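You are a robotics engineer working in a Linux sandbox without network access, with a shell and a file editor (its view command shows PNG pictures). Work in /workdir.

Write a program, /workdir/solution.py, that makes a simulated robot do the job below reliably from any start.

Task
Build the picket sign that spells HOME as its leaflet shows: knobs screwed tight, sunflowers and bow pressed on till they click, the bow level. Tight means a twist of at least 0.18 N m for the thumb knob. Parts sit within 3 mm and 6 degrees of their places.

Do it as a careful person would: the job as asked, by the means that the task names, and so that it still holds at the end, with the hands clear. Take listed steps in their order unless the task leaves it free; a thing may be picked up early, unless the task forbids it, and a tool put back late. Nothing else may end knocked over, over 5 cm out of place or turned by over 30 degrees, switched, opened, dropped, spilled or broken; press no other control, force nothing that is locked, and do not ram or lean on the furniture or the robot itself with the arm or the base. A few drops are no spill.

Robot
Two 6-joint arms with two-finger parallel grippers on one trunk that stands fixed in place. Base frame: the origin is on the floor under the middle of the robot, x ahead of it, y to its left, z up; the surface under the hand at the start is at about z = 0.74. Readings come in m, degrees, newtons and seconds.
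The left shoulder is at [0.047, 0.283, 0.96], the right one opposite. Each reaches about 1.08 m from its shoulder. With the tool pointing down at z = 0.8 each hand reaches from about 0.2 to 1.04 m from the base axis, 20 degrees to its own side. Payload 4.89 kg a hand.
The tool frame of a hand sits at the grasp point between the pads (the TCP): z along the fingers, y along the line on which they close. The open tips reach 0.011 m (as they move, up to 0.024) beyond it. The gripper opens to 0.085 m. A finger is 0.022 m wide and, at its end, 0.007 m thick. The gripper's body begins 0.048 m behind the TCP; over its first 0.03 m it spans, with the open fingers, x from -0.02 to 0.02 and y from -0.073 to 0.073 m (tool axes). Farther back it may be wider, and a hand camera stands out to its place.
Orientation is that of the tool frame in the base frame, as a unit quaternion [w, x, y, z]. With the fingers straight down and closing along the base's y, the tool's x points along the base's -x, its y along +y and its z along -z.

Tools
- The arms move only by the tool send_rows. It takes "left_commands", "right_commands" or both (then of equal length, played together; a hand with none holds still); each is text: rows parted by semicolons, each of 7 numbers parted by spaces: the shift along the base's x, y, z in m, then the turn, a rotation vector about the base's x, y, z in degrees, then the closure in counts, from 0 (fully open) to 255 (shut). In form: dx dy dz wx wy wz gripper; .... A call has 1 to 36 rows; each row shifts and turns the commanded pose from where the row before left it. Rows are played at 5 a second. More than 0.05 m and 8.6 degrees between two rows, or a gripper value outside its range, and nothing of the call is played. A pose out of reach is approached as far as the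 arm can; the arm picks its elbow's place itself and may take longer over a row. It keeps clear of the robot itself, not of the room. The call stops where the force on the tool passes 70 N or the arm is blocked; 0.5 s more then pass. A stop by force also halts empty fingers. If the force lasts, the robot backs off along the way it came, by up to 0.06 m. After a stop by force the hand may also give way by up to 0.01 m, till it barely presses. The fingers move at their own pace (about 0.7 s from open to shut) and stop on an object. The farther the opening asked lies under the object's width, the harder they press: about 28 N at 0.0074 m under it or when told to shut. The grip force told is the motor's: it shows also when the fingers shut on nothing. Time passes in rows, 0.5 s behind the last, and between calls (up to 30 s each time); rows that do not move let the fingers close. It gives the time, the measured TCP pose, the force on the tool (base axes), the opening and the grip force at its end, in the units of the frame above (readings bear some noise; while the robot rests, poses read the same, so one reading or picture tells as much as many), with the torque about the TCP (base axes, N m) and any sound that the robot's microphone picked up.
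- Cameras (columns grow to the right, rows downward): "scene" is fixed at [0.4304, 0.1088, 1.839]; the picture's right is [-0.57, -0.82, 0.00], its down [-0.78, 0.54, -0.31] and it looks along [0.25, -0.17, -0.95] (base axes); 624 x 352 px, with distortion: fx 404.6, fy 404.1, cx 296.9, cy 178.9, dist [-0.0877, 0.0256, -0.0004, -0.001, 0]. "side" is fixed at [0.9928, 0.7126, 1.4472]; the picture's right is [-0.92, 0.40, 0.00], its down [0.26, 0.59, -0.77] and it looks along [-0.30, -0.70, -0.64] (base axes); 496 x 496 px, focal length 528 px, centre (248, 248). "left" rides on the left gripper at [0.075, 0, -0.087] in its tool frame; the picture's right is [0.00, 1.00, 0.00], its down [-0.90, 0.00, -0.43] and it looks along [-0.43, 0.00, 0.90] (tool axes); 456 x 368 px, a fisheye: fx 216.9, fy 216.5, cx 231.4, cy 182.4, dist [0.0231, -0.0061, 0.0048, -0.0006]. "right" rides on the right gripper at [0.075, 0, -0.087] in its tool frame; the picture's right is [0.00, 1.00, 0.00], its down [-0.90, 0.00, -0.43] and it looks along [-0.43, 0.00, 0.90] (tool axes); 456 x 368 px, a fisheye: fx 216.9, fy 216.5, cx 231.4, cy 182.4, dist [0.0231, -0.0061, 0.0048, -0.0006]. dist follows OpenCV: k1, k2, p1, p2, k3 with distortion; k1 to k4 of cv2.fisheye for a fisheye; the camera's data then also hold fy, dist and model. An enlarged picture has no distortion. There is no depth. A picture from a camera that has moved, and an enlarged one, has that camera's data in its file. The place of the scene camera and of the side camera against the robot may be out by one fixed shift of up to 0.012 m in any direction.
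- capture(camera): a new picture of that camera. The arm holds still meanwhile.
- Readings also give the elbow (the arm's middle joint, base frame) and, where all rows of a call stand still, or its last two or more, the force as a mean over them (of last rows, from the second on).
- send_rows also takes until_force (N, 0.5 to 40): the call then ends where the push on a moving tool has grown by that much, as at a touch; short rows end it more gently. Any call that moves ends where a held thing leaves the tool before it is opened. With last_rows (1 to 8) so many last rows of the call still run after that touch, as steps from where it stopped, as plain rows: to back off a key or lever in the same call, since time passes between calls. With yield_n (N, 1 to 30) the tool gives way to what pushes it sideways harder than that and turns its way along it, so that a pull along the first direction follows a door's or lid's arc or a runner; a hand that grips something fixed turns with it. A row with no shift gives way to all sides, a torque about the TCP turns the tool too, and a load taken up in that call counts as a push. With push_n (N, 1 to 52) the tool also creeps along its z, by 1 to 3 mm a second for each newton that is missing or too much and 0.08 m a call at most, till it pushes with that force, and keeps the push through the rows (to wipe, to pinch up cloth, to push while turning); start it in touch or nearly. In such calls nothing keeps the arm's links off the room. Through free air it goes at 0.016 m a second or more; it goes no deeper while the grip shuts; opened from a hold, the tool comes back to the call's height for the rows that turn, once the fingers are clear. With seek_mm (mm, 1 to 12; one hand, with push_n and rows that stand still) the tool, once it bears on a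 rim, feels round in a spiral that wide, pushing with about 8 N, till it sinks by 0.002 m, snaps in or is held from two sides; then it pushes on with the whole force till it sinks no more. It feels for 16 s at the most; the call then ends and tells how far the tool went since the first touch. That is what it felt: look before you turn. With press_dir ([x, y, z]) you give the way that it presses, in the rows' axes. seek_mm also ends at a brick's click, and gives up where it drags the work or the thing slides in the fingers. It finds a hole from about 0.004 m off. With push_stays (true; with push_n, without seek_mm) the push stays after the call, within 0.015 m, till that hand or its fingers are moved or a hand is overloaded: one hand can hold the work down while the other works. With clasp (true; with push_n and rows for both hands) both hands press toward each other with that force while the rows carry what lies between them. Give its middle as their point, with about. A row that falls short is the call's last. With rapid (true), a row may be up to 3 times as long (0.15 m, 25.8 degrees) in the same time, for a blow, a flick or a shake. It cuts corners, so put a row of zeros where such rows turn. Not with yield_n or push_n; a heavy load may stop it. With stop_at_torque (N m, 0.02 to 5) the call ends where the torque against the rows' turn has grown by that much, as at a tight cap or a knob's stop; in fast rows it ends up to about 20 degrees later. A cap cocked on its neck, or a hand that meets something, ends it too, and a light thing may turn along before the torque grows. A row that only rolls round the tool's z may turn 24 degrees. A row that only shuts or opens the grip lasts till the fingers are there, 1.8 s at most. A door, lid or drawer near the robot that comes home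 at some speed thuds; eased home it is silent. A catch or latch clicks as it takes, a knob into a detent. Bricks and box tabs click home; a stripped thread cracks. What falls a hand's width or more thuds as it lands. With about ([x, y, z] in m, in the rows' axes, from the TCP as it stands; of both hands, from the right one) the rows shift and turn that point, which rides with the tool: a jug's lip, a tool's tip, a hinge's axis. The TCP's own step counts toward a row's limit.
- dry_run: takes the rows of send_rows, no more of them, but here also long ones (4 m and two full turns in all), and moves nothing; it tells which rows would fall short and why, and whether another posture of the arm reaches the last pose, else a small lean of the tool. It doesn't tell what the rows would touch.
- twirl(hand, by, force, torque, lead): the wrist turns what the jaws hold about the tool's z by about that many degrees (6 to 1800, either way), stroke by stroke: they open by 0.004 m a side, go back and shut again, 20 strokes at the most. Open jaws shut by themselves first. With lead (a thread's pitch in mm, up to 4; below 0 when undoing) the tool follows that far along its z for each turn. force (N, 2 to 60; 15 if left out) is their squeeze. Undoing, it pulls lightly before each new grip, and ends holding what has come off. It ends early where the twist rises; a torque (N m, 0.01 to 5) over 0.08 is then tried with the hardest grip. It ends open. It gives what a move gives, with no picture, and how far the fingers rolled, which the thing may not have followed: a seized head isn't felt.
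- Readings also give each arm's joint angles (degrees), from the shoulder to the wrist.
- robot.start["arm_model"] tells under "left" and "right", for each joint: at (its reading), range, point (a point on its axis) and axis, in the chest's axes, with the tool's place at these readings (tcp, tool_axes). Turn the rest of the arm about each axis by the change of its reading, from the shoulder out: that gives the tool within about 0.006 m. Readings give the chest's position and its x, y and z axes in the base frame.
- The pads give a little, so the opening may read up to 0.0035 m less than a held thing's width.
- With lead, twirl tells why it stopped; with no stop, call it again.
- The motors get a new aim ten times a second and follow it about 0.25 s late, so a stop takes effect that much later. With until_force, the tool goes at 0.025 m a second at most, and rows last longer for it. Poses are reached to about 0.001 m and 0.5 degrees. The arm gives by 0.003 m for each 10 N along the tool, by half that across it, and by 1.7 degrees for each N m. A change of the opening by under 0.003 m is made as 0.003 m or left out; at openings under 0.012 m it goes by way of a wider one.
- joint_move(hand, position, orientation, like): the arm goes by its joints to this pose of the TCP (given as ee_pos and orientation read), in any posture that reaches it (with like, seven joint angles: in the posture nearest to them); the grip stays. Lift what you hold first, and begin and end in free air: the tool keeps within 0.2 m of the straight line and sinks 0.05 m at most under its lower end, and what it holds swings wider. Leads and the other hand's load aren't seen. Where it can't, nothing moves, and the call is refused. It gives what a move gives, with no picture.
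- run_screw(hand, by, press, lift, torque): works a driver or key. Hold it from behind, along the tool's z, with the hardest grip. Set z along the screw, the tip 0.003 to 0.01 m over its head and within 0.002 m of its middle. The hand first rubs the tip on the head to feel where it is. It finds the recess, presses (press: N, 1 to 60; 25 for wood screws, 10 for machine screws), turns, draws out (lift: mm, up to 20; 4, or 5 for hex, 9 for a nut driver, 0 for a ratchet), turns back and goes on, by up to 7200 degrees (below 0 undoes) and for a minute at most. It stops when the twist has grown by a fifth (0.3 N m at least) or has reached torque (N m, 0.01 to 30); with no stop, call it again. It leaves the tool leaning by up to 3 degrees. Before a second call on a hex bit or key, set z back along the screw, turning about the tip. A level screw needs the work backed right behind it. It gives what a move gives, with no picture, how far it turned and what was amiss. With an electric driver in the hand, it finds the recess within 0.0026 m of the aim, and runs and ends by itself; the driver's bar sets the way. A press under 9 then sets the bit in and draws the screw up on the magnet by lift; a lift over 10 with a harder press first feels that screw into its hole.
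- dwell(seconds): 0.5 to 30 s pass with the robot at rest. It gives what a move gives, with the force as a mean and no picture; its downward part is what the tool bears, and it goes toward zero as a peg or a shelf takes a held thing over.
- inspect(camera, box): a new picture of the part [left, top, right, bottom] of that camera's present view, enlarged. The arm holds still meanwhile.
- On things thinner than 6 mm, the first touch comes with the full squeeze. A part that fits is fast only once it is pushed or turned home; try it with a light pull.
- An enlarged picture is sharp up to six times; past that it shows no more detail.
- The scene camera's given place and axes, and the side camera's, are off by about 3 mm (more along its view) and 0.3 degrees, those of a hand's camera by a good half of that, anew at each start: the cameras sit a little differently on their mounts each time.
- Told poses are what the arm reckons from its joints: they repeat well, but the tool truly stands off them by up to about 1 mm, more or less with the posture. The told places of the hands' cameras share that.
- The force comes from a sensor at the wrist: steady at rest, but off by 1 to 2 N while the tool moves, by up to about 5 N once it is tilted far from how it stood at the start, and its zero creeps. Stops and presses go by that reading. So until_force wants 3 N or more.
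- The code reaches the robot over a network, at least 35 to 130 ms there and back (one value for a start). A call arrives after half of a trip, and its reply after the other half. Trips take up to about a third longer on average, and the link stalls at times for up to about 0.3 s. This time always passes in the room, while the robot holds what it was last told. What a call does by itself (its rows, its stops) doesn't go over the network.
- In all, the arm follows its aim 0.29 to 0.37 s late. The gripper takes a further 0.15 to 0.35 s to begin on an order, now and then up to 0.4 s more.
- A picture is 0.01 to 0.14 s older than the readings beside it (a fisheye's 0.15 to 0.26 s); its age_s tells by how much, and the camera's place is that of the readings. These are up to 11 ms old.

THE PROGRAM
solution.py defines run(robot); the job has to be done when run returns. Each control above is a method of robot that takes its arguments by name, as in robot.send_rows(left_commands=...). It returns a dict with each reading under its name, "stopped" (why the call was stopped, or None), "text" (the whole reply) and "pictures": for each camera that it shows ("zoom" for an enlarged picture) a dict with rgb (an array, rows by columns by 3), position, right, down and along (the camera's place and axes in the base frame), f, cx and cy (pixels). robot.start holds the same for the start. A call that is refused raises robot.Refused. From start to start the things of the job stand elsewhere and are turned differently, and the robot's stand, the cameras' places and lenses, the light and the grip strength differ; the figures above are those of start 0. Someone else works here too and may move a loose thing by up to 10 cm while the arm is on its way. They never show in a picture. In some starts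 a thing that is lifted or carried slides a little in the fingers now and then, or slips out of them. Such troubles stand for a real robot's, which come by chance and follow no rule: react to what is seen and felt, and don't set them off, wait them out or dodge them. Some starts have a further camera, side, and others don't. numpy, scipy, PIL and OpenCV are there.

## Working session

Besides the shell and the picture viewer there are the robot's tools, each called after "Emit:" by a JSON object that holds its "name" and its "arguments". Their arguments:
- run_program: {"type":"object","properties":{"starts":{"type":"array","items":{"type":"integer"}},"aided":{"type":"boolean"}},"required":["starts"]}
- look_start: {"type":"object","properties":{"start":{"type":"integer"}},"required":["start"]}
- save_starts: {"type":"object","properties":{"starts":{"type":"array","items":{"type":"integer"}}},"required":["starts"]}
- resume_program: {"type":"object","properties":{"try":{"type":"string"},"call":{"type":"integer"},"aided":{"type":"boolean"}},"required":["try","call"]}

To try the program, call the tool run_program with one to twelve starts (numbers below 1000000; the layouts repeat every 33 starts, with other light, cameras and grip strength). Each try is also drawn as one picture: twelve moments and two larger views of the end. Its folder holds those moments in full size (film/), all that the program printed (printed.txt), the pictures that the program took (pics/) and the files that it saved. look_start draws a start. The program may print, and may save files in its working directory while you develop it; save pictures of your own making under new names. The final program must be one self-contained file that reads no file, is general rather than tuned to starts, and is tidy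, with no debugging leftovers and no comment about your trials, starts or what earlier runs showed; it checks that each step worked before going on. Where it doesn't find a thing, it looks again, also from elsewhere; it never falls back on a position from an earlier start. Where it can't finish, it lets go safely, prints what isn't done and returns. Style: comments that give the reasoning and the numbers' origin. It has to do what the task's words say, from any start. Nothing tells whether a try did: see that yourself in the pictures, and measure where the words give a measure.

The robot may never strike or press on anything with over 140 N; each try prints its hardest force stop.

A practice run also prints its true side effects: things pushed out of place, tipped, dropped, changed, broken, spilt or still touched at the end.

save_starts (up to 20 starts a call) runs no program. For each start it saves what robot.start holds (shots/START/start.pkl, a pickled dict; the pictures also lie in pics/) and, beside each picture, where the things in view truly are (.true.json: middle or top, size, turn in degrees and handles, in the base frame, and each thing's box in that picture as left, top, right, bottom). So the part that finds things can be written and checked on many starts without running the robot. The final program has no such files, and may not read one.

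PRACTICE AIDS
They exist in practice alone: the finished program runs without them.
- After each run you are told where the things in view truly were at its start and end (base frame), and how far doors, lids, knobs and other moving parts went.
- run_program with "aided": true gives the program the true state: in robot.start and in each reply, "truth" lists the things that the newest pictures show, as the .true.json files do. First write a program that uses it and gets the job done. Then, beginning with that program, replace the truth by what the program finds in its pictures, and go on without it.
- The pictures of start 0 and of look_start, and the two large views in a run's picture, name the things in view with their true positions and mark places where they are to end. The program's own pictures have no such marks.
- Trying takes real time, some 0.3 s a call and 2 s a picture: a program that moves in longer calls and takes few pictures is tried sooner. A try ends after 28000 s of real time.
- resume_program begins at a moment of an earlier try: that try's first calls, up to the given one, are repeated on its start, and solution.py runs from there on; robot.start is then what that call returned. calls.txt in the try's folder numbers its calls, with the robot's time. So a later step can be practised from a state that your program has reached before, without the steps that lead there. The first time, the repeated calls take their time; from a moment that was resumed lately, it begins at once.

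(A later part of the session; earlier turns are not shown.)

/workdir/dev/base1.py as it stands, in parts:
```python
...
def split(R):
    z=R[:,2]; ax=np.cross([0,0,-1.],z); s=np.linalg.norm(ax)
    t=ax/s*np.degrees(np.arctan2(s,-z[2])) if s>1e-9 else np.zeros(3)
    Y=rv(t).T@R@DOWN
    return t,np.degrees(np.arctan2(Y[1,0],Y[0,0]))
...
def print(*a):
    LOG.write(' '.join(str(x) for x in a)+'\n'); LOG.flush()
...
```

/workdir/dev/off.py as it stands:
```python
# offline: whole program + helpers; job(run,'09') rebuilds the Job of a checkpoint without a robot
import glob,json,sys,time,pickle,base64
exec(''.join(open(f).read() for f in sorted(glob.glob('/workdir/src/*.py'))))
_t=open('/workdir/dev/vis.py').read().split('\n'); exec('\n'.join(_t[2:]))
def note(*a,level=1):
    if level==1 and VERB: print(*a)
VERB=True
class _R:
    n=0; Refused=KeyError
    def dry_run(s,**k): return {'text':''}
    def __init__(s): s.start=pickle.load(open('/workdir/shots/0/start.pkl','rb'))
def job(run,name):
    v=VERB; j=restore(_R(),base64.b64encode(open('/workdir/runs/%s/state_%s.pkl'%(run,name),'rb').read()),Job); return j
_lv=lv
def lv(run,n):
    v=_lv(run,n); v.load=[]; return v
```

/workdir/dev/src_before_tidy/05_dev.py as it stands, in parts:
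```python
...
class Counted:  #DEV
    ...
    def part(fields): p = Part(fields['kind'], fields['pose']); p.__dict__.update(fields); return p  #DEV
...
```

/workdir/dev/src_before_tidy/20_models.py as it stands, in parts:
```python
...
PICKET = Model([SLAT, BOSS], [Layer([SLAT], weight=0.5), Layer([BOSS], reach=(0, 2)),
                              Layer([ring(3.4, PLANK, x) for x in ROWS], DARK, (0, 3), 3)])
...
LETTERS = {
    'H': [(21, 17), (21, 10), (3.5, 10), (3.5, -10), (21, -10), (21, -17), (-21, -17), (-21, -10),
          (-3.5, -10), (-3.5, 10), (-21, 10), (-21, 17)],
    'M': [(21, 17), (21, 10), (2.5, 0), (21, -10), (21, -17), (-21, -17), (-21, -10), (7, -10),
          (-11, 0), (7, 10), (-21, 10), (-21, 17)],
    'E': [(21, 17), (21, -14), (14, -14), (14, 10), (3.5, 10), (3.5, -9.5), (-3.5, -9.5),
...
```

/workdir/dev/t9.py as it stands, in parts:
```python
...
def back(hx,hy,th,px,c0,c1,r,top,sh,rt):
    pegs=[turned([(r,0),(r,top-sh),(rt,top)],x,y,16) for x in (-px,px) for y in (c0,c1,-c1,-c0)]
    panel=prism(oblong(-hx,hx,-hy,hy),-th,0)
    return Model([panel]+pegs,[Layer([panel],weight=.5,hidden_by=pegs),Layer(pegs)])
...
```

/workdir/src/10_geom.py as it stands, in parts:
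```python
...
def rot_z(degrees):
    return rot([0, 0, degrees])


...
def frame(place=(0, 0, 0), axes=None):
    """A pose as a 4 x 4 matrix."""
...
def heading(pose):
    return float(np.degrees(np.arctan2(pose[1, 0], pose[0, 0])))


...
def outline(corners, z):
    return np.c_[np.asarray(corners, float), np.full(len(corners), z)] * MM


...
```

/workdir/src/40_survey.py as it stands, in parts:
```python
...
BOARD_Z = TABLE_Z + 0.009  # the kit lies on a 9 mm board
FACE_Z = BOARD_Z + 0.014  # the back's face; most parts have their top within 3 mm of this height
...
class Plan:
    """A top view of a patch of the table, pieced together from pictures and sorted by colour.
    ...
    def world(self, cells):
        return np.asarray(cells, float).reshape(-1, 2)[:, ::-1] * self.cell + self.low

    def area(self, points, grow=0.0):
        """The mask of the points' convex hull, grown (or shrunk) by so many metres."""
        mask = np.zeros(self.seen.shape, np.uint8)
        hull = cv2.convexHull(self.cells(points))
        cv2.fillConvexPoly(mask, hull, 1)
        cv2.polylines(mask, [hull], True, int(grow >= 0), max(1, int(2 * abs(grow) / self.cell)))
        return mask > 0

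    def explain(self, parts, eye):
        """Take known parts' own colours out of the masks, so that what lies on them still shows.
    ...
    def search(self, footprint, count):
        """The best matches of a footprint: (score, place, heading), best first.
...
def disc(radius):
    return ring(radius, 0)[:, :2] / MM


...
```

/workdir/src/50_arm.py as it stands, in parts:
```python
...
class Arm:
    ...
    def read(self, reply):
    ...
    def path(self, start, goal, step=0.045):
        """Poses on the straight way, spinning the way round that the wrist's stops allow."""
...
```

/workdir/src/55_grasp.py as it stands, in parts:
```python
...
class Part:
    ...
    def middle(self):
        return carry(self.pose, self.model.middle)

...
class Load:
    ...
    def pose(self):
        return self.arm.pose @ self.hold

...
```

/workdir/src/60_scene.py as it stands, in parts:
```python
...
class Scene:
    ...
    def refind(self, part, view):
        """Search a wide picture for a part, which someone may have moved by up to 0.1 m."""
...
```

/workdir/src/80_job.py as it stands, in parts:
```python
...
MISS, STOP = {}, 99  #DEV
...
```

View /workdir/dev/t.png

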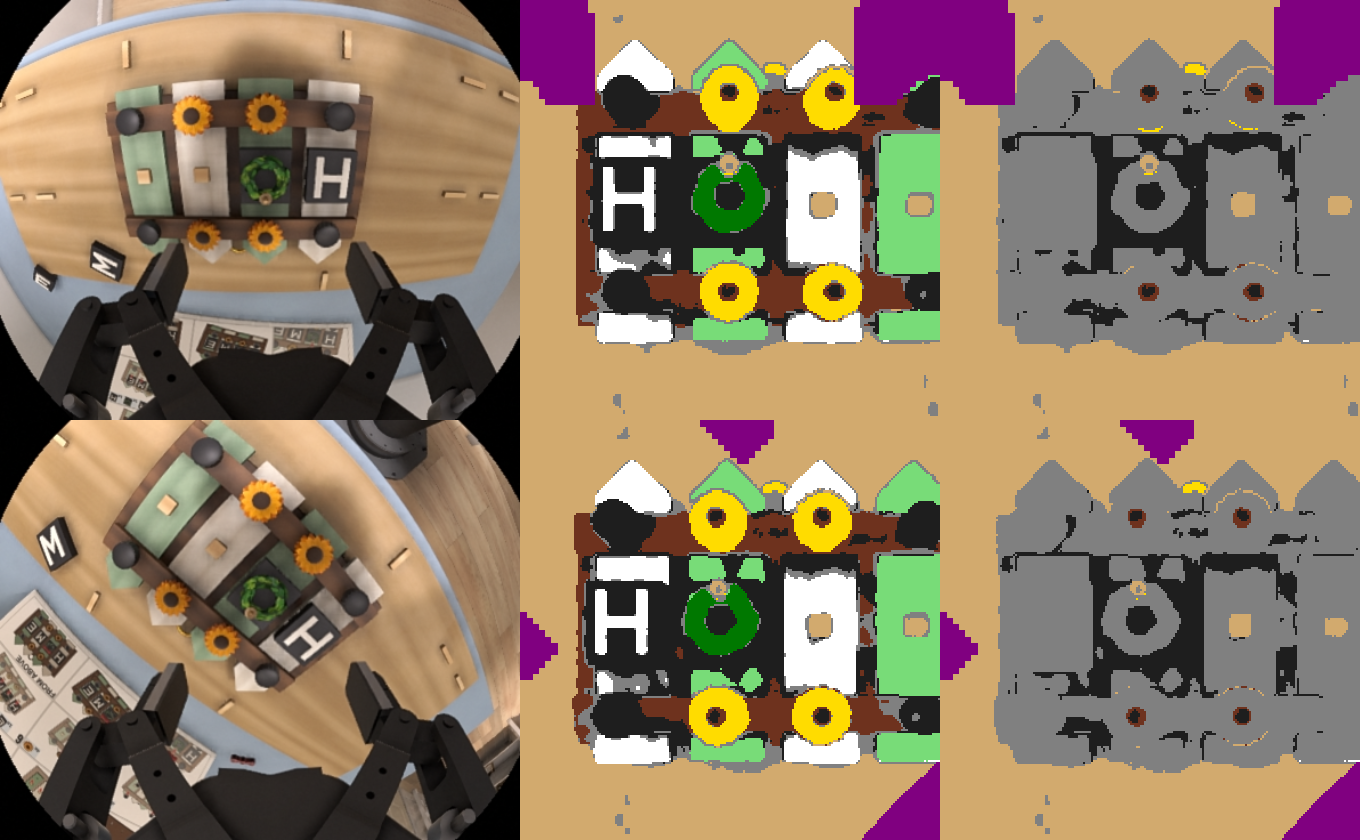

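```bash
cd /workdir && ls runs | sed 's/_.*//' | sort | uniq -c | tail -12; cat > dev/seated.py <<'E'
# pretend that the part mounted last is loose and see whether refind finds it in the check's sign picture
exec(open('/workdir/dev/off.py').read())
import re,os
VERB=False
runs=sorted(sum((glob.glob('/workdir/runs/%s_start*'%r) for r in sys.argv[1].split(',')),[]))
steps=eval(sys.argv[2])
res={}
for r in runs:
    run=os.path.basename(r); txt=open(r+'/full.txt').read()
    chunks=re.split(r'^STEP (\d+) ',txt,flags=re.M)
    line=[]
    for k,c in zip(chunks[1::2],chunks[2::2]):
        k=int(k); m=re.findall(r'check (\d+)',c)
        if k not in steps or not m or not os.path.exists(r+'/state_%02d.pkl'%(k+1)): continue
        j=job(run,'%02d'%(k+1)); part=j.mounted.pop(); j.loose.append(part)
        true=part.middle.copy(); name=part.name
        view=lv(run,int(m[-1])-1)
        part.pose=frame(np.r_[part.pose[:2,3],BOARD_Z],rot_z(heading(part.pose)))
        ok=j.refind(part,view)
        ray=(view.eye-part.middle)/(view.eye-part.middle)[2]
        d=np.linalg.norm((part.middle+ray*(true[2]-part.middle[2])-true)[:2])*1000 if ok else np.inf
        res.setdefault(name,[]).append(d); line.append('%s:%.0f'%(name[:4],d))
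    print(run,' '.join(line),flush=True)
for n,d in res.items(): d=np.array(d); print(n,len(d),'missed',np.isinf(d).sum(),'far',((d>10)&np.isfinite(d)).sum(),'median %.1f'%np.median(d))
E
(timeout 560 python3 dev/seated.py 027 'range(19)' > dev/s1.txt 2>&1 &  timeout 560 python3 dev/seated.py 026 'range(19)' > dev/s2.txt 2>&1; wait); cat dev/s1.txt dev/s2.txt
```

```text
      1 016
      8 017
      1 018
      8 019
      1 020
      1 021
      2 022
      2 023
     10 024
     12 025
     12 026
     12 027
027_start100 whit:4 gree:3 whit:9 gree:2 rail:11 rail:10 knob:2 knob:3 knob:1 knob:3 sunf:11 sunf:12 sunf:11 sunf:11 H:inf wrea:inf M:inf E:8
027_start101 whit:6 gree:1 whit:6 gree:1 rail:2 rail:21 knob:2 knob:4 knob:3 knob:4 sunf:12 sunf:12 sunf:12 sunf:12 H:inf wrea:inf M:29 E:inf
027_start103 whit:4 gree:1 whit:8 gree:3 rail:7 rail:10 knob:2 knob:3 knob:1 knob:8 sunf:12 sunf:13 sunf:11 sunf:12 H:17 wrea:inf M:inf E:2
027_start105 whit:4 gree:3 whit:8 gree:0 rail:10 rail:18 knob:4 knob:4 knob:2 knob:4 sunf:12 sunf:12 sunf:12 sunf:12 H:inf
027_start107 whit:1 gree:3 whit:8 gree:2 rail:1 rail:1 knob:2 knob:4 knob:1 knob:1 sunf:13 sunf:12 sunf:12 sunf:11 H:inf wrea:inf M:23 E:1
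027_start79 whit:1 gree:3 whit:9 gree:2 rail:11 rail:10 knob:5 knob:4 knob:2 knob:5 sunf:12 sunf:12 sunf:11 sunf:12 H:inf wrea:inf M:inf E:inf
027_start80 whit:8 gree:2 whit:8 gree:2 rail:1 rail:11 knob:2 knob:3 knob:1 knob:1 sunf:12 sunf:12 sunf:11 sunf:11 H:inf wrea:inf M:inf E:8
027_start81 whit:6 gree:3 whit:8 gree:3 rail:0 rail:10 knob:3 knob:3 knob:1 knob:1 sunf:12 sunf:12 sunf:12 sunf:12 H:inf wrea:inf M:inf E:2
027_start82 whit:2 gree:3 whit:2 gree:4 rail:10 rail:10 knob:5 knob:3 knob:1 knob:2 sunf:12 sunf:12 sunf:12 sunf:12 H:inf wrea:inf M:29 E:inf
027_start83 whit:2 gree:3 whit:8 gree:3 rail:10 rail:11 knob:2 knob:2 knob:1 knob:2 sunf:12 sunf:12 sunf:12 sunf:12 H:inf wrea:inf M:inf E:3
027_start84 whit:3 gree:2 whit:6 gree:3 rail:11 rail:10 knob:2 knob:3 knob:1 knob:2 sunf:12 sunf:12 sunf:12 sunf:12 H:inf wrea:inf M:inf E:inf
027_start85 whit:6 gree:3 whit:8 gree:1 rail:10 rail:10 knob:3 knob:3 knob:1 knob:1 sunf:13 sunf:12 sunf:12 sunf:12 H:inf wrea:inf M:27 E:inf
white picket 24 missed 0 far 0 median 6.3
green picket 24 missed 0 far 0 median 2.5
rail 24 missed 0 far 7 median 9.7
knob 48 missed 0 far 0 median 2.3
sunflower 48 missed 0 far 48 median 12.0
H 12 missed 11 far 1 median inf
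wreath 11 missed 11 far 0 median inf
M 11 missed 7 far 4 median inf
E 11 missed 5 far 0 median 8.5
026_start67 whit:1 gree:1 whit:8 gree:3 rail:10 rail:11 knob:3 knob:3 knob:1 knob:4 sunf:12 sunf:12 sunf:11 sunf:12 H:inf wrea:inf M:inf E:9
026_start68 whit:3 gree:2 whit:6 gree:2 rail:10 rail:10 knob:2 knob:3 knob:2 knob:3 sunf:12 sunf:11 sunf:12 sunf:13 H:inf wrea:inf M:29 E:inf
026_start69 whit:1 gree:1 whit:8 gree:1 rail:11 rail:10 knob:3 knob:3 knob:1 knob:1 sunf:12 sunf:12 sunf:12 sunf:12 H:inf wrea:inf M:27 E:13
026_start70 whit:4 gree:1 whit:6 gree:2 rail:10 rail:13 knob:3 knob:3 knob:1 knob:6 sunf:12 sunf:12 sunf:12 sunf:12 H:inf wrea:inf M:inf E:1
026_start71 whit:6 gree:3 whit:8 gree:3 rail:2 rail:2 knob:3 knob:3 knob:1 knob:1 sunf:12 sunf:12 sunf:11 sunf:12 H:inf wrea:inf M:26 E:10
026_start72 whit:4 gree:3 whit:6 gree:2 rail:1 rail:0 knob:2 knob:2 knob:2 knob:3 sunf:12 sunf:13 sunf:12 sunf:12 H:inf wrea:inf M:inf E:10
026_start73 whit:1 gree:3 whit:8 gree:1 rail:11 rail:10 knob:2 knob:3 knob:1 knob:2 sunf:12 sunf:12 sunf:11 sunf:12 H:inf wrea:inf M:inf E:10
026_start74 whit:2 gree:3 whit:8 gree:3 rail:10 rail:11 knob:3 knob:3 knob:1 knob:7 sunf:13 sunf:12 sunf:12 sunf:12 H:inf wrea:inf M:25 E:1
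026_start75 whit:3 gree:2 whit:16 gree:3 rail:11 rail:11 knob:1 knob:2 knob:2 knob:1 sunf:13 sunf:12 sunf:12 sunf:12 H:inf wrea:inf M:inf E:inf
026_start76 whit:8 gree:3 whit:8 gree:5 rail:1 rail:0 knob:2 knob:4 knob:2 knob:2 sunf:12 sunf:12 sunf:12 sunf:12 H:inf wrea:inf M:30 E:9
026_start77 whit:6 gree:1 whit:8 gree:1 rail:3 rail:10 knob:3 knob:2 knob:1 knob:4 sunf:12 sunf:12 sunf:12 sunf:12 H:inf wrea:inf M:inf E:4
026_start78 whit:3 gree:2 whit:8 gree:3 rail:0 rail:0 knob:2 knob:3 knob:1 knob:5 sunf:11 sunf:12 sunf:12 sunf:12 H:inf wrea:inf M:inf E:20
white picket 24 missed 0 far 1 median 6.3
green picket 24 missed 0 far 0 median 2.5
rail 24 missed 0 far 7 median 9.6
knob 48 missed 0 far 0 median 2.4
sunflower 48 missed 0 far 48 median 12.1
H 12 missed 12 far 0 median inf
wreath 12 missed 12 far 0 median inf
M 12 missed 7 far 5 median inf
E 12 missed 2 far 4 median 9.8
```

```bash
cd /workdir && cat > dev/motif.py <<'E'
exec(open('/workdir/dev/off.py').read())
import re,os
VERB=False
runs=sorted(sum((glob.glob('/workdir/runs/%s_start*'%r) for r in sys.argv[1].split(',')),[]))
MOT=[(['leaf'],[disc(22)],[0],0.05),(['white'],list(LETTERS.values()),range(0,360,10),0.05)]
def motifs(j,part,view,centre,H):
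    known=[o for o in [j.back]+j.mounted+j.loose if o is not part]
    half=0.155
    plan=Plan([view],centre[:2]-half,centre[:2]+half,0.0015,FACE_Z+H,j.room)
    plan.open&=plan.area(j.back.corners,0.02)
    plan.explain([o for o in known if o.model not in (PICKET,)],view.eye)
    out=[]
    for m in MOT:
        op=plan.open.copy(); r=plan.search(m,1); plan.open=op
        out.append(r[0] if r else (0,np.zeros(3),0))
    return out
for r in runs:
    run=os.path.basename(r); txt=open(r+'/full.txt').read()
    chunks=re.split(r'^STEP (\d+) ',txt,flags=re.M)
    line=[]
    for k,c in zip(chunks[1::2],chunks[2::2]):
        k=int(k); m=re.findall(r'check (\d+)',c)
        if k not in range(14,18) or not m or not os.path.exists(r+'/state_%02d.pkl'%(k+1)): continue
        j=job(run,'%02d'%(k+1)); part=j.mounted[-1]
        view=lv(run,int(m[-1])-1)
        pos=motifs(j,part,view,part.middle,0.03); neg=motifs(j,None,view,part.middle,0.03)
        p=pos[0] if part.name=='wreath' else pos[1]
        line.append('%s %.2f d%2.0f (neg %.2f %.2f)'%(part.name[0],p[0],np.linalg.norm((p[1]-part.middle)[:2])*1000,neg[0][0],neg[1][0]))
    print(run,' | '.join(line),flush=True)
E
(timeout 560 python3 dev/motif.py 027 > dev/s1.txt 2>&1 &  timeout 560 python3 dev/motif.py 026,025 > dev/s2.txt 2>&1; wait); cat dev/s1.txt dev/s2.txt
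```

```text
027_start100 H 0.91 d 2 (neg 0.00 0.65) | w 0.73 d 2 (neg 0.00 0.66) | M 0.89 d 2 (neg 0.00 0.56) | E 0.87 d 3 (neg 0.00 0.61)
027_start101 H 0.93 d 2 (neg 0.00 0.66) | w 0.72 d 2 (neg 0.00 0.64) | M 0.86 d 2 (neg 0.00 0.55) | E 0.87 d 2 (neg 0.00 0.57)
027_start103 H 0.89 d 2 (neg 0.00 0.63) | w 0.72 d 2 (neg 0.00 0.64) | M 0.85 d 2 (neg 0.06 0.58) | E 0.60 d 1 (neg 0.00 0.54)
027_start105 H 0.92 d 2 (neg 0.00 0.64)
027_start107 H 0.90 d 2 (neg 0.00 0.69) | w 0.67 d 2 (neg 0.00 0.69) | M 0.89 d 2 (neg 0.00 0.55) | E 0.82 d 1 (neg 0.00 0.61)
027_start79 H 0.93 d 2 (neg 0.00 0.66) | w 0.73 d 2 (neg 0.00 0.63) | M 0.92 d 2 (neg 0.00 0.60) | E 0.89 d 2 (neg 0.00 0.58)
027_start80 H 0.89 d 2 (neg 0.00 0.70) | w 0.73 d 2 (neg 0.00 0.68) | M 0.93 d 2 (neg 0.00 0.53) | E 0.83 d 3 (neg 0.00 0.61)
027_start81 H 0.92 d 2 (neg 0.00 0.66) | w 0.72 d 2 (neg 0.00 0.67) | M 0.84 d 4 (neg 0.00 0.60) | E 0.86 d 2 (neg 0.00 0.56)
027_start82 H 0.92 d 2 (neg 0.00 0.66) | w 0.67 d 2 (neg 0.00 0.69) | M 0.81 d 3 (neg 0.00 0.55) | E 0.82 d 2 (neg 0.00 0.56)
027_start83 H 0.92 d 2 (neg 0.00 0.67) | w 0.72 d 2 (neg 0.00 0.67) | M 0.82 d 4 (neg 0.00 0.61) | E 0.88 d 3 (neg 0.00 0.61)
027_start84 H 0.90 d 2 (neg 0.00 0.67) | w 0.72 d 2 (neg 0.00 0.66) | M 0.60 d87 (neg 0.00 0.60) | E 0.58 d105 (neg 0.00 0.58)
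027_start85 H 0.92 d 2 (neg 0.00 0.66) | w 0.67 d 2 (neg 0.00 0.68) | M 0.95 d 2 (neg 0.00 0.58) | E 0.89 d 2 (neg 0.00 0.55)
025_start36 H 0.92 d 2 (neg 0.00 0.67) | w 0.68 d 2 (neg 0.00 0.70) | M 0.85 d 2 (neg 0.00 0.59) | E 0.82 d 2 (neg 0.00 0.54)
025_start40 H 0.92 d 2 (neg 0.00 0.68) | w 0.73 d 2 (neg 0.00 0.64) | M 0.84 d 2 (neg 0.00 0.58) | E 0.84 d 2 (neg 0.00 0.59)
025_start42 H 0.95 d 2 (neg 0.00 0.67) | w 0.72 d 2 (neg 0.00 0.64) | M 0.90 d 2 (neg 0.00 0.58) | E 0.89 d 2 (neg 0.00 0.57)
025_start44 H 0.94 d 2 (neg 0.00 0.66) | w 0.68 d 1 (neg 0.00 0.70) | M 0.82 d 4 (neg 0.00 0.58) | E 0.83 d 2 (neg 0.00 0.57)
025_start45 H 0.90 d 2 (neg 0.00 0.68) | w 0.72 d 2 (neg 0.00 0.65) | M 0.62 d85 (neg 0.00 0.62) | E 0.61 d100 (neg 0.00 0.61)
025_start47 H 0.92 d 2 (neg 0.00 0.67) | w 0.71 d 2 (neg 0.00 0.62) | M 0.92 d 2 (neg 0.00 0.59) | E 0.70 d 3 (neg 0.00 0.61)
025_start49 H 0.85 d 2 (neg 0.00 0.69) | w 0.66 d 2 (neg 0.00 0.67) | M 0.88 d 3 (neg 0.00 0.53) | E 0.87 d 2 (neg 0.00 0.61)
025_start50 H 0.86 d 2 (neg 0.00 0.65) | w 0.72 d 2 (neg 0.00 0.64) | M 0.80 d 4 (neg 0.00 0.60) | E 0.82 d 2 (neg 0.00 0.59)
025_start51 H 0.90 d 3 (neg 0.00 0.67) | w 0.73 d 2 (neg 0.00 0.66) | M 0.93 d 2 (neg 0.00 0.58) | E 0.86 d 1 (neg 0.00 0.61)
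025_start52 H 0.88 d 2 (neg 0.00 0.66) | w 0.67 d 2 (neg 0.00 0.68) | M 0.90 d 2 (neg 0.00 0.57) | E 0.85 d 2 (neg 0.00 0.55)
025_start66 H 0.91 d 2 (neg 0.00 0.65) | w 0.72 d 2 (neg 0.00 0.64) | M 0.87 d 2 (neg 0.09 0.60) | E 0.82 d 2 (neg 0.00 0.59)
025_start67 H 0.92 d 2 (neg 0.00 0.66) | w 0.72 d 2 (neg 0.00 0.65) | M 0.87 d 2 (neg 0.00 0.58) | E 0.80 d 3 (neg 0.00 0.59)
026_start67 H 0.88 d 2 (neg 0.00 0.67) | w 0.72 d 2 (neg 0.00 0.65) | M 0.83 d 2 (neg 0.00 0.59) | E 0.76 d 2 (neg 0.00 0.60)
026_start68 H 0.92 d 2 (neg 0.00 0.66) | w 0.73 d 2 (neg 0.00 0.67) | M 0.85 d 3 (neg 0.00 0.52) | E 0.86 d 2 (neg 0.00 0.49)
026_start69 H 0.90 d 2 (neg 0.00 0.68) | w 0.67 d 1 (neg 0.00 0.69) | M 0.93 d 2 (neg 0.00 0.55) | E 0.85 d 2 (neg 0.00 0.54)
026_start70 H 0.91 d 2 (neg 0.00 0.64) | w 0.74 d 2 (neg 0.00 0.65) | M 0.79 d 4 (neg 0.00 0.60) | E 0.82 d 1 (neg 0.00 0.54)
026_start71 H 0.86 d 2 (neg 0.00 0.65) | w 0.72 d 2 (neg 0.00 0.68) | M 0.94 d 2 (neg 0.00 0.55) | E 0.88 d 2 (neg 0.00 0.53)
026_start72 H 0.93 d 2 (neg 0.00 0.64) | w 0.67 d 2 (neg 0.00 0.68) | M 0.85 d 2 (neg 0.00 0.57) | E 0.87 d 3 (neg 0.00 0.59)
026_start73 H 0.91 d 2 (neg 0.00 0.67) | w 0.72 d 2 (neg 0.00 0.64) | M 0.79 d 3 (neg 0.00 0.61) | E 0.85 d 2 (neg 0.00 0.57)
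026_start74 H 0.93 d 2 (neg 0.00 0.66) | w 0.68 d 2 (neg 0.00 0.68) | M 0.87 d 2 (neg 0.00 0.59) | E 0.86 d 1 (neg 0.00 0.54)
026_start75 H 0.88 d 2 (neg 0.00 0.68) | w 0.72 d 2 (neg 0.00 0.68) | M 0.87 d 2 (neg 0.00 0.52) | E 0.54 d99 (neg 0.00 0.54)
026_start76 H 0.93 d 2 (neg 0.00 0.64) | w 0.67 d 2 (neg 0.00 0.70) | M 0.89 d 3 (neg 0.00 0.53) | E 0.84 d 3 (neg 0.00 0.59)
026_start77 H 0.91 d 2 (neg 0.00 0.69) | w 0.67 d 1 (neg 0.00 0.70) | M 0.81 d 4 (neg 0.00 0.60) | E 0.87 d 2 (neg 0.00 0.58)
026_start78 H 0.85 d 2 (neg 0.00 0.67) | w 0.72 d 2 (neg 0.00 0.64) | M 0.80 d 3 (neg 0.00 0.61) | E 0.83 d 2 (neg 0.00 0.57)
```

```bash
cd /workdir && cat > dev/motif2.py <<'E'
exec(open('/workdir/dev/off.py').read())
import re,os
VERB=False
runs=sorted(sum((glob.glob('/workdir/runs/%s_start*'%r) for r in sys.argv[1].split(',')),[]))
def ncc(plan,half):
    light=np.clip(plan.colour[...,2],0,1.2); best=(0,np.zeros(3),0)
    for corners,turn in itertools.product(LETTERS.values(),range(0,360,10)):
        body=np.zeros((2*half+1,)*2,np.float32)
        spots=(outline(corners,0)@rot_z(turn).T)[:,1::-1]/plan.cell+half
        cv2.fillPoly(body,[np.round(spots*8).astype(np.int32)],1,shift=3)
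        r=np.pad(cv2.matchTemplate(light,body,cv2.TM_CCOEFF_NORMED),half)*plan.open
        if r.max()>best[0]:
            row,col=np.unravel_index(r.argmax(),r.shape); best=(r.max(),np.r_[plan.world([col,row])[0],0],turn)
    return best
def motifs(j,part,view,centre,H):
    known=[o for o in j.mounted+j.loose if o is not part and o.kind=='plaque']
    half=0.155
    plan=Plan([view],centre[:2]-half,centre[:2]+half,0.0015,FACE_Z+H,j.room)
    plan.open&=plan.area(j.back.corners,0.02)
    for o in known: plan.open&=~plan.area(o.corners,-0.008)
    return [ncc(plan,h) for h in (14,16)]
for r in runs:
    run=os.path.basename(r); txt=open(r+'/full.txt').read()
    chunks=re.split(r'^STEP (\d+) ',txt,flags=re.M)
    line=[]
    for k,c in zip(chunks[1::2],chunks[2::2]):
        k=int(k); m=re.findall(r'check (\d+)',c)
        if k not in (14,16,17) or not m or not os.path.exists(r+'/state_%02d.pkl'%(k+1)): continue
        j=job(run,'%02d'%(k+1)); part=j.mounted[-1]
        view=lv(run,int(m[-1])-1)
        pos=motifs(j,part,view,part.middle,0.03); neg=motifs(j,None,view,part.middle,0.03)
        line.append(part.name[0]+' '+' '.join('%.2f d%2.0f (%.2f)'%(p[0],np.linalg.norm((p[1]-part.middle)[:2])*1000,n[0]) for p,n in zip(pos,neg)))
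    print(run,' | '.join(line),flush=True)
E
(timeout 560 python3 dev/motif2.py 027 > dev/s1.txt 2>&1 &  timeout 560 python3 dev/motif2.py 025 > dev/s2.txt 2>&1; wait); cat dev/s1.txt dev/s2.txt
```

```text
027_start100 H 0.97 d 2 (0.62) 0.97 d 2 (0.57) | M 0.91 d 2 (0.54) 0.93 d 2 (0.52) | E 0.87 d 3 (0.61) 0.89 d 3 (0.56)
027_start101 H 0.98 d 2 (0.63) 0.98 d 2 (0.59) | M 0.90 d 1 (0.65) 0.91 d 1 (0.58) | E 0.88 d 2 (0.59) 0.90 d 2 (0.55)
027_start103 H 0.96 d 2 (0.62) 0.96 d 2 (0.58) | M 0.93 d 2 (0.54) 0.94 d 2 (0.51) | E 0.90 d 1 (0.59) 0.91 d 1 (0.54)
027_start105 H 0.96 d 2 (0.62) 0.96 d 2 (0.60)
027_start107 H 0.97 d 2 (0.63) 0.98 d 2 (0.57) | M 0.94 d 2 (0.55) 0.95 d 2 (0.51) | E 0.87 d 1 (0.54) 0.89 d 1 (0.53)
027_start79 H 0.96 d 2 (0.62) 0.97 d 2 (0.59) | M 0.94 d 2 (0.54) 0.95 d 2 (0.50) | E 0.89 d 2 (0.65) 0.91 d 2 (0.61)
027_start80 H 0.96 d 2 (0.62) 0.97 d 2 (0.57) | M 0.94 d 2 (0.56) 0.95 d 2 (0.51) | E 0.89 d 3 (0.61) 0.91 d 3 (0.59)
027_start81 H 0.96 d 2 (0.62) 0.97 d 2 (0.57) | M 0.93 d 3 (0.61) 0.94 d 3 (0.55) | E 0.91 d 2 (0.57) 0.92 d 2 (0.55)
027_start82 H 0.96 d 2 (0.63) 0.97 d 2 (0.57) | M 0.92 d 2 (0.64) 0.93 d 2 (0.57) | E 0.86 d 2 (0.58) 0.88 d 2 (0.55)
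027_start83 H 0.96 d 2 (0.62) 0.97 d 2 (0.57) | M 0.91 d 3 (0.66) 0.93 d 3 (0.56) | E 0.87 d 3 (0.61) 0.88 d 3 (0.56)
027_start84 H 0.96 d 2 (0.57) 0.96 d 2 (0.54) | M 0.90 d 1 (0.56) 0.92 d 1 (0.51) | E 0.88 d 1 (0.54) 0.90 d 1 (0.52)
027_start85 H 0.97 d 2 (0.61) 0.97 d 2 (0.57) | M 0.93 d 2 (0.54) 0.94 d 2 (0.51) | E 0.89 d 2 (0.57) 0.91 d 2 (0.53)
025_start36 H 0.97 d 2 (0.63) 0.98 d 2 (0.58) | M 0.94 d 2 (0.54) 0.95 d 2 (0.51) | E 0.89 d 2 (0.62) 0.91 d 2 (0.59)
025_start40 H 0.97 d 2 (0.63) 0.97 d 2 (0.58) | M 0.91 d 2 (0.55) 0.92 d 2 (0.51) | E 0.88 d 2 (0.59) 0.90 d 2 (0.56)
025_start42 H 0.97 d 2 (0.61) 0.97 d 2 (0.57) | M 0.94 d 2 (0.55) 0.95 d 2 (0.52) | E 0.91 d 2 (0.60) 0.92 d 2 (0.56)
025_start44 H 0.97 d 2 (0.61) 0.97 d 2 (0.58) | M 0.90 d 3 (0.70) 0.92 d 3 (0.57) | E 0.89 d 2 (0.64) 0.91 d 2 (0.60)
025_start45 H 0.96 d 2 (0.61) 0.97 d 2 (0.56) | M 0.90 d 1 (0.59) 0.92 d 1 (0.54) | E 0.88 d 3 (0.60) 0.90 d 3 (0.58)
025_start47 H 0.96 d 2 (0.60) 0.97 d 2 (0.56) | M 0.94 d 2 (0.55) 0.94 d 2 (0.50) | E 0.83 d 3 (0.60) 0.84 d 3 (0.55)
025_start49 H 0.91 d 3 (0.63) 0.92 d 3 (0.58) | M 0.95 d 2 (0.60) 0.95 d 2 (0.54) | E 0.87 d 3 (0.61) 0.89 d 3 (0.55)
025_start50 H 0.95 d 2 (0.62) 0.96 d 2 (0.58) | M 0.89 d 3 (0.60) 0.91 d 3 (0.55) | E 0.83 d 2 (0.61) 0.85 d 2 (0.55)
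025_start51 H 0.94 d 2 (0.57) 0.95 d 2 (0.54) | M 0.95 d 2 (0.56) 0.96 d 2 (0.55) | E 0.88 d 1 (0.54) 0.90 d 1 (0.53)
025_start52 H 0.95 d 2 (0.60) 0.95 d 2 (0.55) | M 0.94 d 2 (0.54) 0.95 d 2 (0.51) | E 0.87 d 2 (0.57) 0.89 d 2 (0.55)
025_start66 H 0.96 d 2 (0.62) 0.96 d 2 (0.59) | M 0.94 d 2 (0.55) 0.95 d 2 (0.51) | E 0.88 d 2 (0.63) 0.90 d 2 (0.58)
025_start67 H 0.96 d 2 (0.63) 0.97 d 2 (0.59) | M 0.94 d 2 (0.55) 0.95 d 2 (0.51) | E 0.86 d 3 (0.59) 0.88 d 3 (0.54)
```

```bash
cd /workdir && cat src/10_geom.py | sed -n 1,142p; grep -n "class Part" -A32 src/*.py
```

```text
"""Build the HOME picket sign as its leaflet shows, with two arms and their hand cameras.

The hands first photograph the table and find the kit's parts by colour. Each part is then measured
by fitting a model of its outline to close-ups, taken, measured again in the jaws, and lowered onto
its pegs by feel. Knobs are turned till the twist rises; sunflowers and bow are pressed till they
click. A step counts as done only once the part has been seen in its place. A part that has slipped
or been moved is searched for and taken anew, and one that lies awkwardly is first laid down flat.

Poses are 4 x 4 matrices in the base frame. Lengths are in metres and angles in degrees, unless
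a comment says millimetres.
"""

import collections
import functools
import itertools

import cv2
import numpy as np
from scipy.ndimage import gaussian_filter
from scipy.spatial import ConvexHull
from scipy.spatial.transform import Rotation

MM = 0.001
UP = np.array([0.0, 0.0, 1.0])
SIX_WAYS = np.vstack([np.eye(3), -np.eye(3)])


# ---------------------------------------------------------------- geometry

def unit(v):
    return np.asarray(v, float) / np.linalg.norm(v)


def rot(vector):
    """Rotation matrix of a rotation vector in degrees."""
    return Rotation.from_rotvec(np.asarray(vector, float), degrees=True).as_matrix()


def rotvec(matrix):
    return Rotation.from_matrix(matrix).as_rotvec(degrees=True)


def rot_z(degrees):
    return rot([0, 0, degrees])


def swing(a, b):
    """Rotation vector (degrees) of the shortest turn from direction a to direction b."""
    axis = np.cross(a, b)
    sine = np.linalg.norm(axis)
    if sine < 1e-9:
        return np.zeros(3) if np.dot(a, b) > 0 else 180 * unit(np.cross(a, [0.6, 0.8, 0.1]))
    return axis / sine * np.degrees(np.arctan2(sine, np.dot(a, b)))


def angle(a, b):
    return float(np.linalg.norm(swing(a, b)))


def wrap(degrees, period=360):
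    return (degrees + period / 2) % period - period / 2


def frame(place=(0, 0, 0), axes=None):
    """A pose as a 4 x 4 matrix."""
    pose = np.eye(4)
    pose[:3, 3] = place
    if axes is not None:
        pose[:3, :3] = axes
    return pose


def inverse(pose):
    return frame(-pose[:3, :3].T @ pose[:3, 3], pose[:3, :3].T)


def carry(pose, points):
    """Points of a pose's own frame, in the frame that the pose is given in."""
    return np.asarray(points, float) @ pose[:3, :3].T + pose[:3, 3]


def grid(xs, ys, z):
    """A level lattice of points, with x along the rows and y along the columns."""
    return np.stack(np.broadcast_arrays(xs[:, None], ys[None], z), -1)


def shifted(pose, shift):
    return frame(pose[:3, 3] + shift, pose[:3, :3])


def heading(pose):
    return float(np.degrees(np.arctan2(pose[1, 0], pose[0, 0])))


def tilt(pose):
    return angle(pose[:3, 2], UP)


class Solid:
    """A convex body, given by its corners."""

    def __init__(self, corners):
        self.corners = np.asarray(corners, float)
        self.planes = np.unique(ConvexHull(self.corners).equations.round(7), axis=0)
        self.middle = self.corners.mean(0)
        self.radius = np.linalg.norm(self.corners - self.middle, axis=1).max()

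    def crossed(self, eye, points, reach, margin):
        """Which sight lines eye + t (point - eye), 0 < t < reach, pass through the grown body."""
        slope = (points - eye) @ self.planes[:, :3].T
        start = self.planes[:, :3] @ eye + self.planes[:, 3] - margin
        cut = -start / np.where(np.abs(slope) < 1e-12, 1e-12, slope)
        enter = np.where(slope <= -1e-12, cut, 0).max(1)
        leave = np.where(slope > -1e-12, cut, reach).min(1)
        return np.maximum(enter, 0) < np.minimum(leave, reach)

    def gap(self, points):
        """Distance of points from the body (a lower bound near corners; below 0 inside)."""
        return (points @ self.planes[:, :3].T + self.planes[:, 3]).max(1)


def ring(radius, z, x=0.0, y=0.0, count=28):
    """A level circle; like the three helpers below it takes millimetres and gives metres."""
    turn = np.arange(count) * 2 * np.pi / count
    return np.c_[x + radius * np.cos(turn), y + radius * np.sin(turn), np.full(count, z)] * MM


def outline(corners, z):
    return np.c_[np.asarray(corners, float), np.full(len(corners), z)] * MM


def prism(corners, bottom, top):
    return Solid(np.vstack([outline(corners, bottom), outline(corners, top)]))


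def turned(profile, x=0.0, y=0.0, count=28):
    """A body of revolution from (radius, z) pairs."""
    return Solid(np.vstack([ring(radius, z, x, y, count) for radius, z in profile]))


def oblong(x0, x1, y0, y1):
    return [(x0, y0), (x1, y0), (x1, y1), (x0, y1)]
src/55_grasp.py:5:class Part:
src/55_grasp.py-6-    """A piece of the kit. A plaque's name is known only once it has been read."""
src/55_grasp.py-7-
src/55_grasp.py-8-    def __init__(self, kind, pose):
src/55_grasp.py-9-        self.kind, self.name, self.pose = kind, kind, pose
src/55_grasp.py-10-        self.spot, self.seat = (0, 0, 0), None  # once mounted: its place (mm) and pose on the back
src/55_grasp.py-11-        self.fast = False  # whether it has been felt to go home
src/55_grasp.py-12-        self.failed = []  # the tool's poses at which a grasp came to nothing
src/55_grasp.py-13-        self.put_off = 0  # how often no grasp was found
src/55_grasp.py-14-
src/55_grasp.py-15-    @property
src/55_grasp.py-16-    def model(self):
src/55_grasp.py-17-        return MODELS[self.name]
src/55_grasp.py-18-
src/55_grasp.py-19-    @property
src/55_grasp.py-20-    def bodies(self):
src/55_grasp.py-21-        return self.model.at(self.pose)
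src/55_grasp.py-22-
src/55_grasp.py-23-    @property
src/55_grasp.py-24-    def middle(self):
src/55_grasp.py-25-        return carry(self.pose, self.model.middle)
src/55_grasp.py-26-
src/55_grasp.py-27-    @property
src/55_grasp.py-28-    def corners(self):
src/55_grasp.py-29-        return carry(self.pose, self.model.corners)
src/55_grasp.py-30-
src/55_grasp.py-31-    def surround(self, margin):
src/55_grasp.py-32-        """Points round the part, for framing a picture."""
src/55_grasp.py-33-        return np.vstack([self.corners + margin * way for way in SIX_WAYS])
src/55_grasp.py-34-
src/55_grasp.py-35-
src/55_grasp.py-36-# A pair of faces to take a part by, in mm and degrees. spins: the turns of the jaws that meet them
src/55_grasp.py-37-# (0 closes along the part's y); middle, tips: the heights of the faces' middle and of the finger
```

```bash
cd /workdir && python3 - <<'E'
import glob,re
for f in sorted(glob.glob('runs/0[12]*_start*/full.txt')):
    txt=open(f).read()
    ch=re.split(r'^STEP (\d+) ',txt,flags=re.M)
    for k,c in zip(ch[1::2],ch[2::2]):
        if 14<=int(k)<=17:
            for m in re.finditer(r'DROPPED at (.*?)\n(.*?located.*?\n|.*?MISS)',c,flags=re.S):
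                loc=re.findall(r'(located.*|refind.*)',m.group(2))
                print(f.split('/')[1],k,m.group(1)[:24],' ; '.join(x[:90] for x in loc))
E
```

```text
014_start2 17 [ 924.5 -333.5  839.2] t refind [(0.88, [24.0, -45.0], 0.0)] ; located E [ 958.9 -379.8  740.2] tilt 0.1 head -92.55 share 0.83 views 228
015_start4 14 [783.8 260.9 838.1] tilt refind [(0.88, [25.0, 51.0], 0.0)] ; located H [811.9 314.2 748.8] tilt 0.1 head 0.30 share 0.84 views 198 
015_start8 15 [912.8 264.5 838.8] tilt refind [(0.72, [23.0, 41.0], 140.0)] ; located wreath [937.5 306.2 749. ] tilt 0.1 head 145.15 share 0.77 views 223 
017_start1 15 [766.3 406.2 778.9] tilt refind [(0.77, [-3.0, -1.0], 0.0)] ; located wreath [766.  406.4 749. ] tilt 0.1 head -0.84 share 0.85 views 228 
019_start8 15 [858.7 166.9 827.9] tilt refind [(0.77, [15.0, 29.0], 100.0)] ; located wreath [876.1 196.2 748.9] tilt 0.1 head 99.19 share 0.86 views 217 
020_start13 17 [ 693.8 -143.9  829. ] t refind [(0.89, [28.0, -57.0], 0.0)] ; located E [ 724.8 -201.1  749.5] tilt 0.3 head -1.60 share 0.81 views 73 
024_start34 15 [696.8 149.1 827. ] tilt refind [(0.84, [15.0, 63.0], 0.0)] ; located wreath [714.6 214.5 748.9] tilt 0.1 head -0.04 share 0.88 views 221 
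024_start41 17 [ 896.5 -266.8  829.5] t refind [(0.92, [13.0, -12.0], 140.0)] ; located E [ 911.2 -278.8  749.1] tilt 0.2 head 136.67 share 0.89 views 257 
025_start40 15 [744.3 274.2 828.3] tilt refind [(0.8, [12.0, 35.0], 0.0)] ; located wreath [759.8 311.6 748.9] tilt 0.1 head -0.00 share 0.76 views 216 
025_start67 17 [ 772.4 -191.2  828.8] t refind [(0.88, [30.0, -18.0], 70.0)] ; located E [ 803.3 -209.6  749.2] tilt 0.1 head -106.42 share 0.86 views 252 
026_start67 16 [750.  -97.1 829.9] tilt refind [(0.81, [25.0, -30.0], 0.0)] ; located M [ 780.6 -127.5  749.2] tilt 0.1 head 0.07 share 0.94 views 241 
026_start72 17 [ 862.  -392.1  835.9] t refind [(0.88, [19.0, -24.0], 150.0)] ; located E [ 884.5 -417.4  747.3] tilt 11.4 head 145.49 share 0.81 views 235 
026_start78 17 [ 630.5 -116.6  778.8] t refind [(0.56, [4.0, 3.0], 0.0)] ; located E [ 629.9 -113.3  772.8] tilt 0.2 head -1.29 share 0.76 views 234 
027_start105 15 [685.1  19.3 791.1] tilt refind [] ; refind [] ; refind [] ; refind [] ; refind [(0.9, [0.0, 0.0], 60.0)] ; located M [ 823.2 -223.1  749.6] tilt 0.2 head -117.77 share 0.80 views 245 
027_start82 17 [672.8 -84.2 829. ] tilt refind [(0.83, [24.0, -27.0], 120.0)] ; located E [ 694.8 -109.2  763.6] tilt 22.8 head -54.92 share 0.82 views 237 
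```

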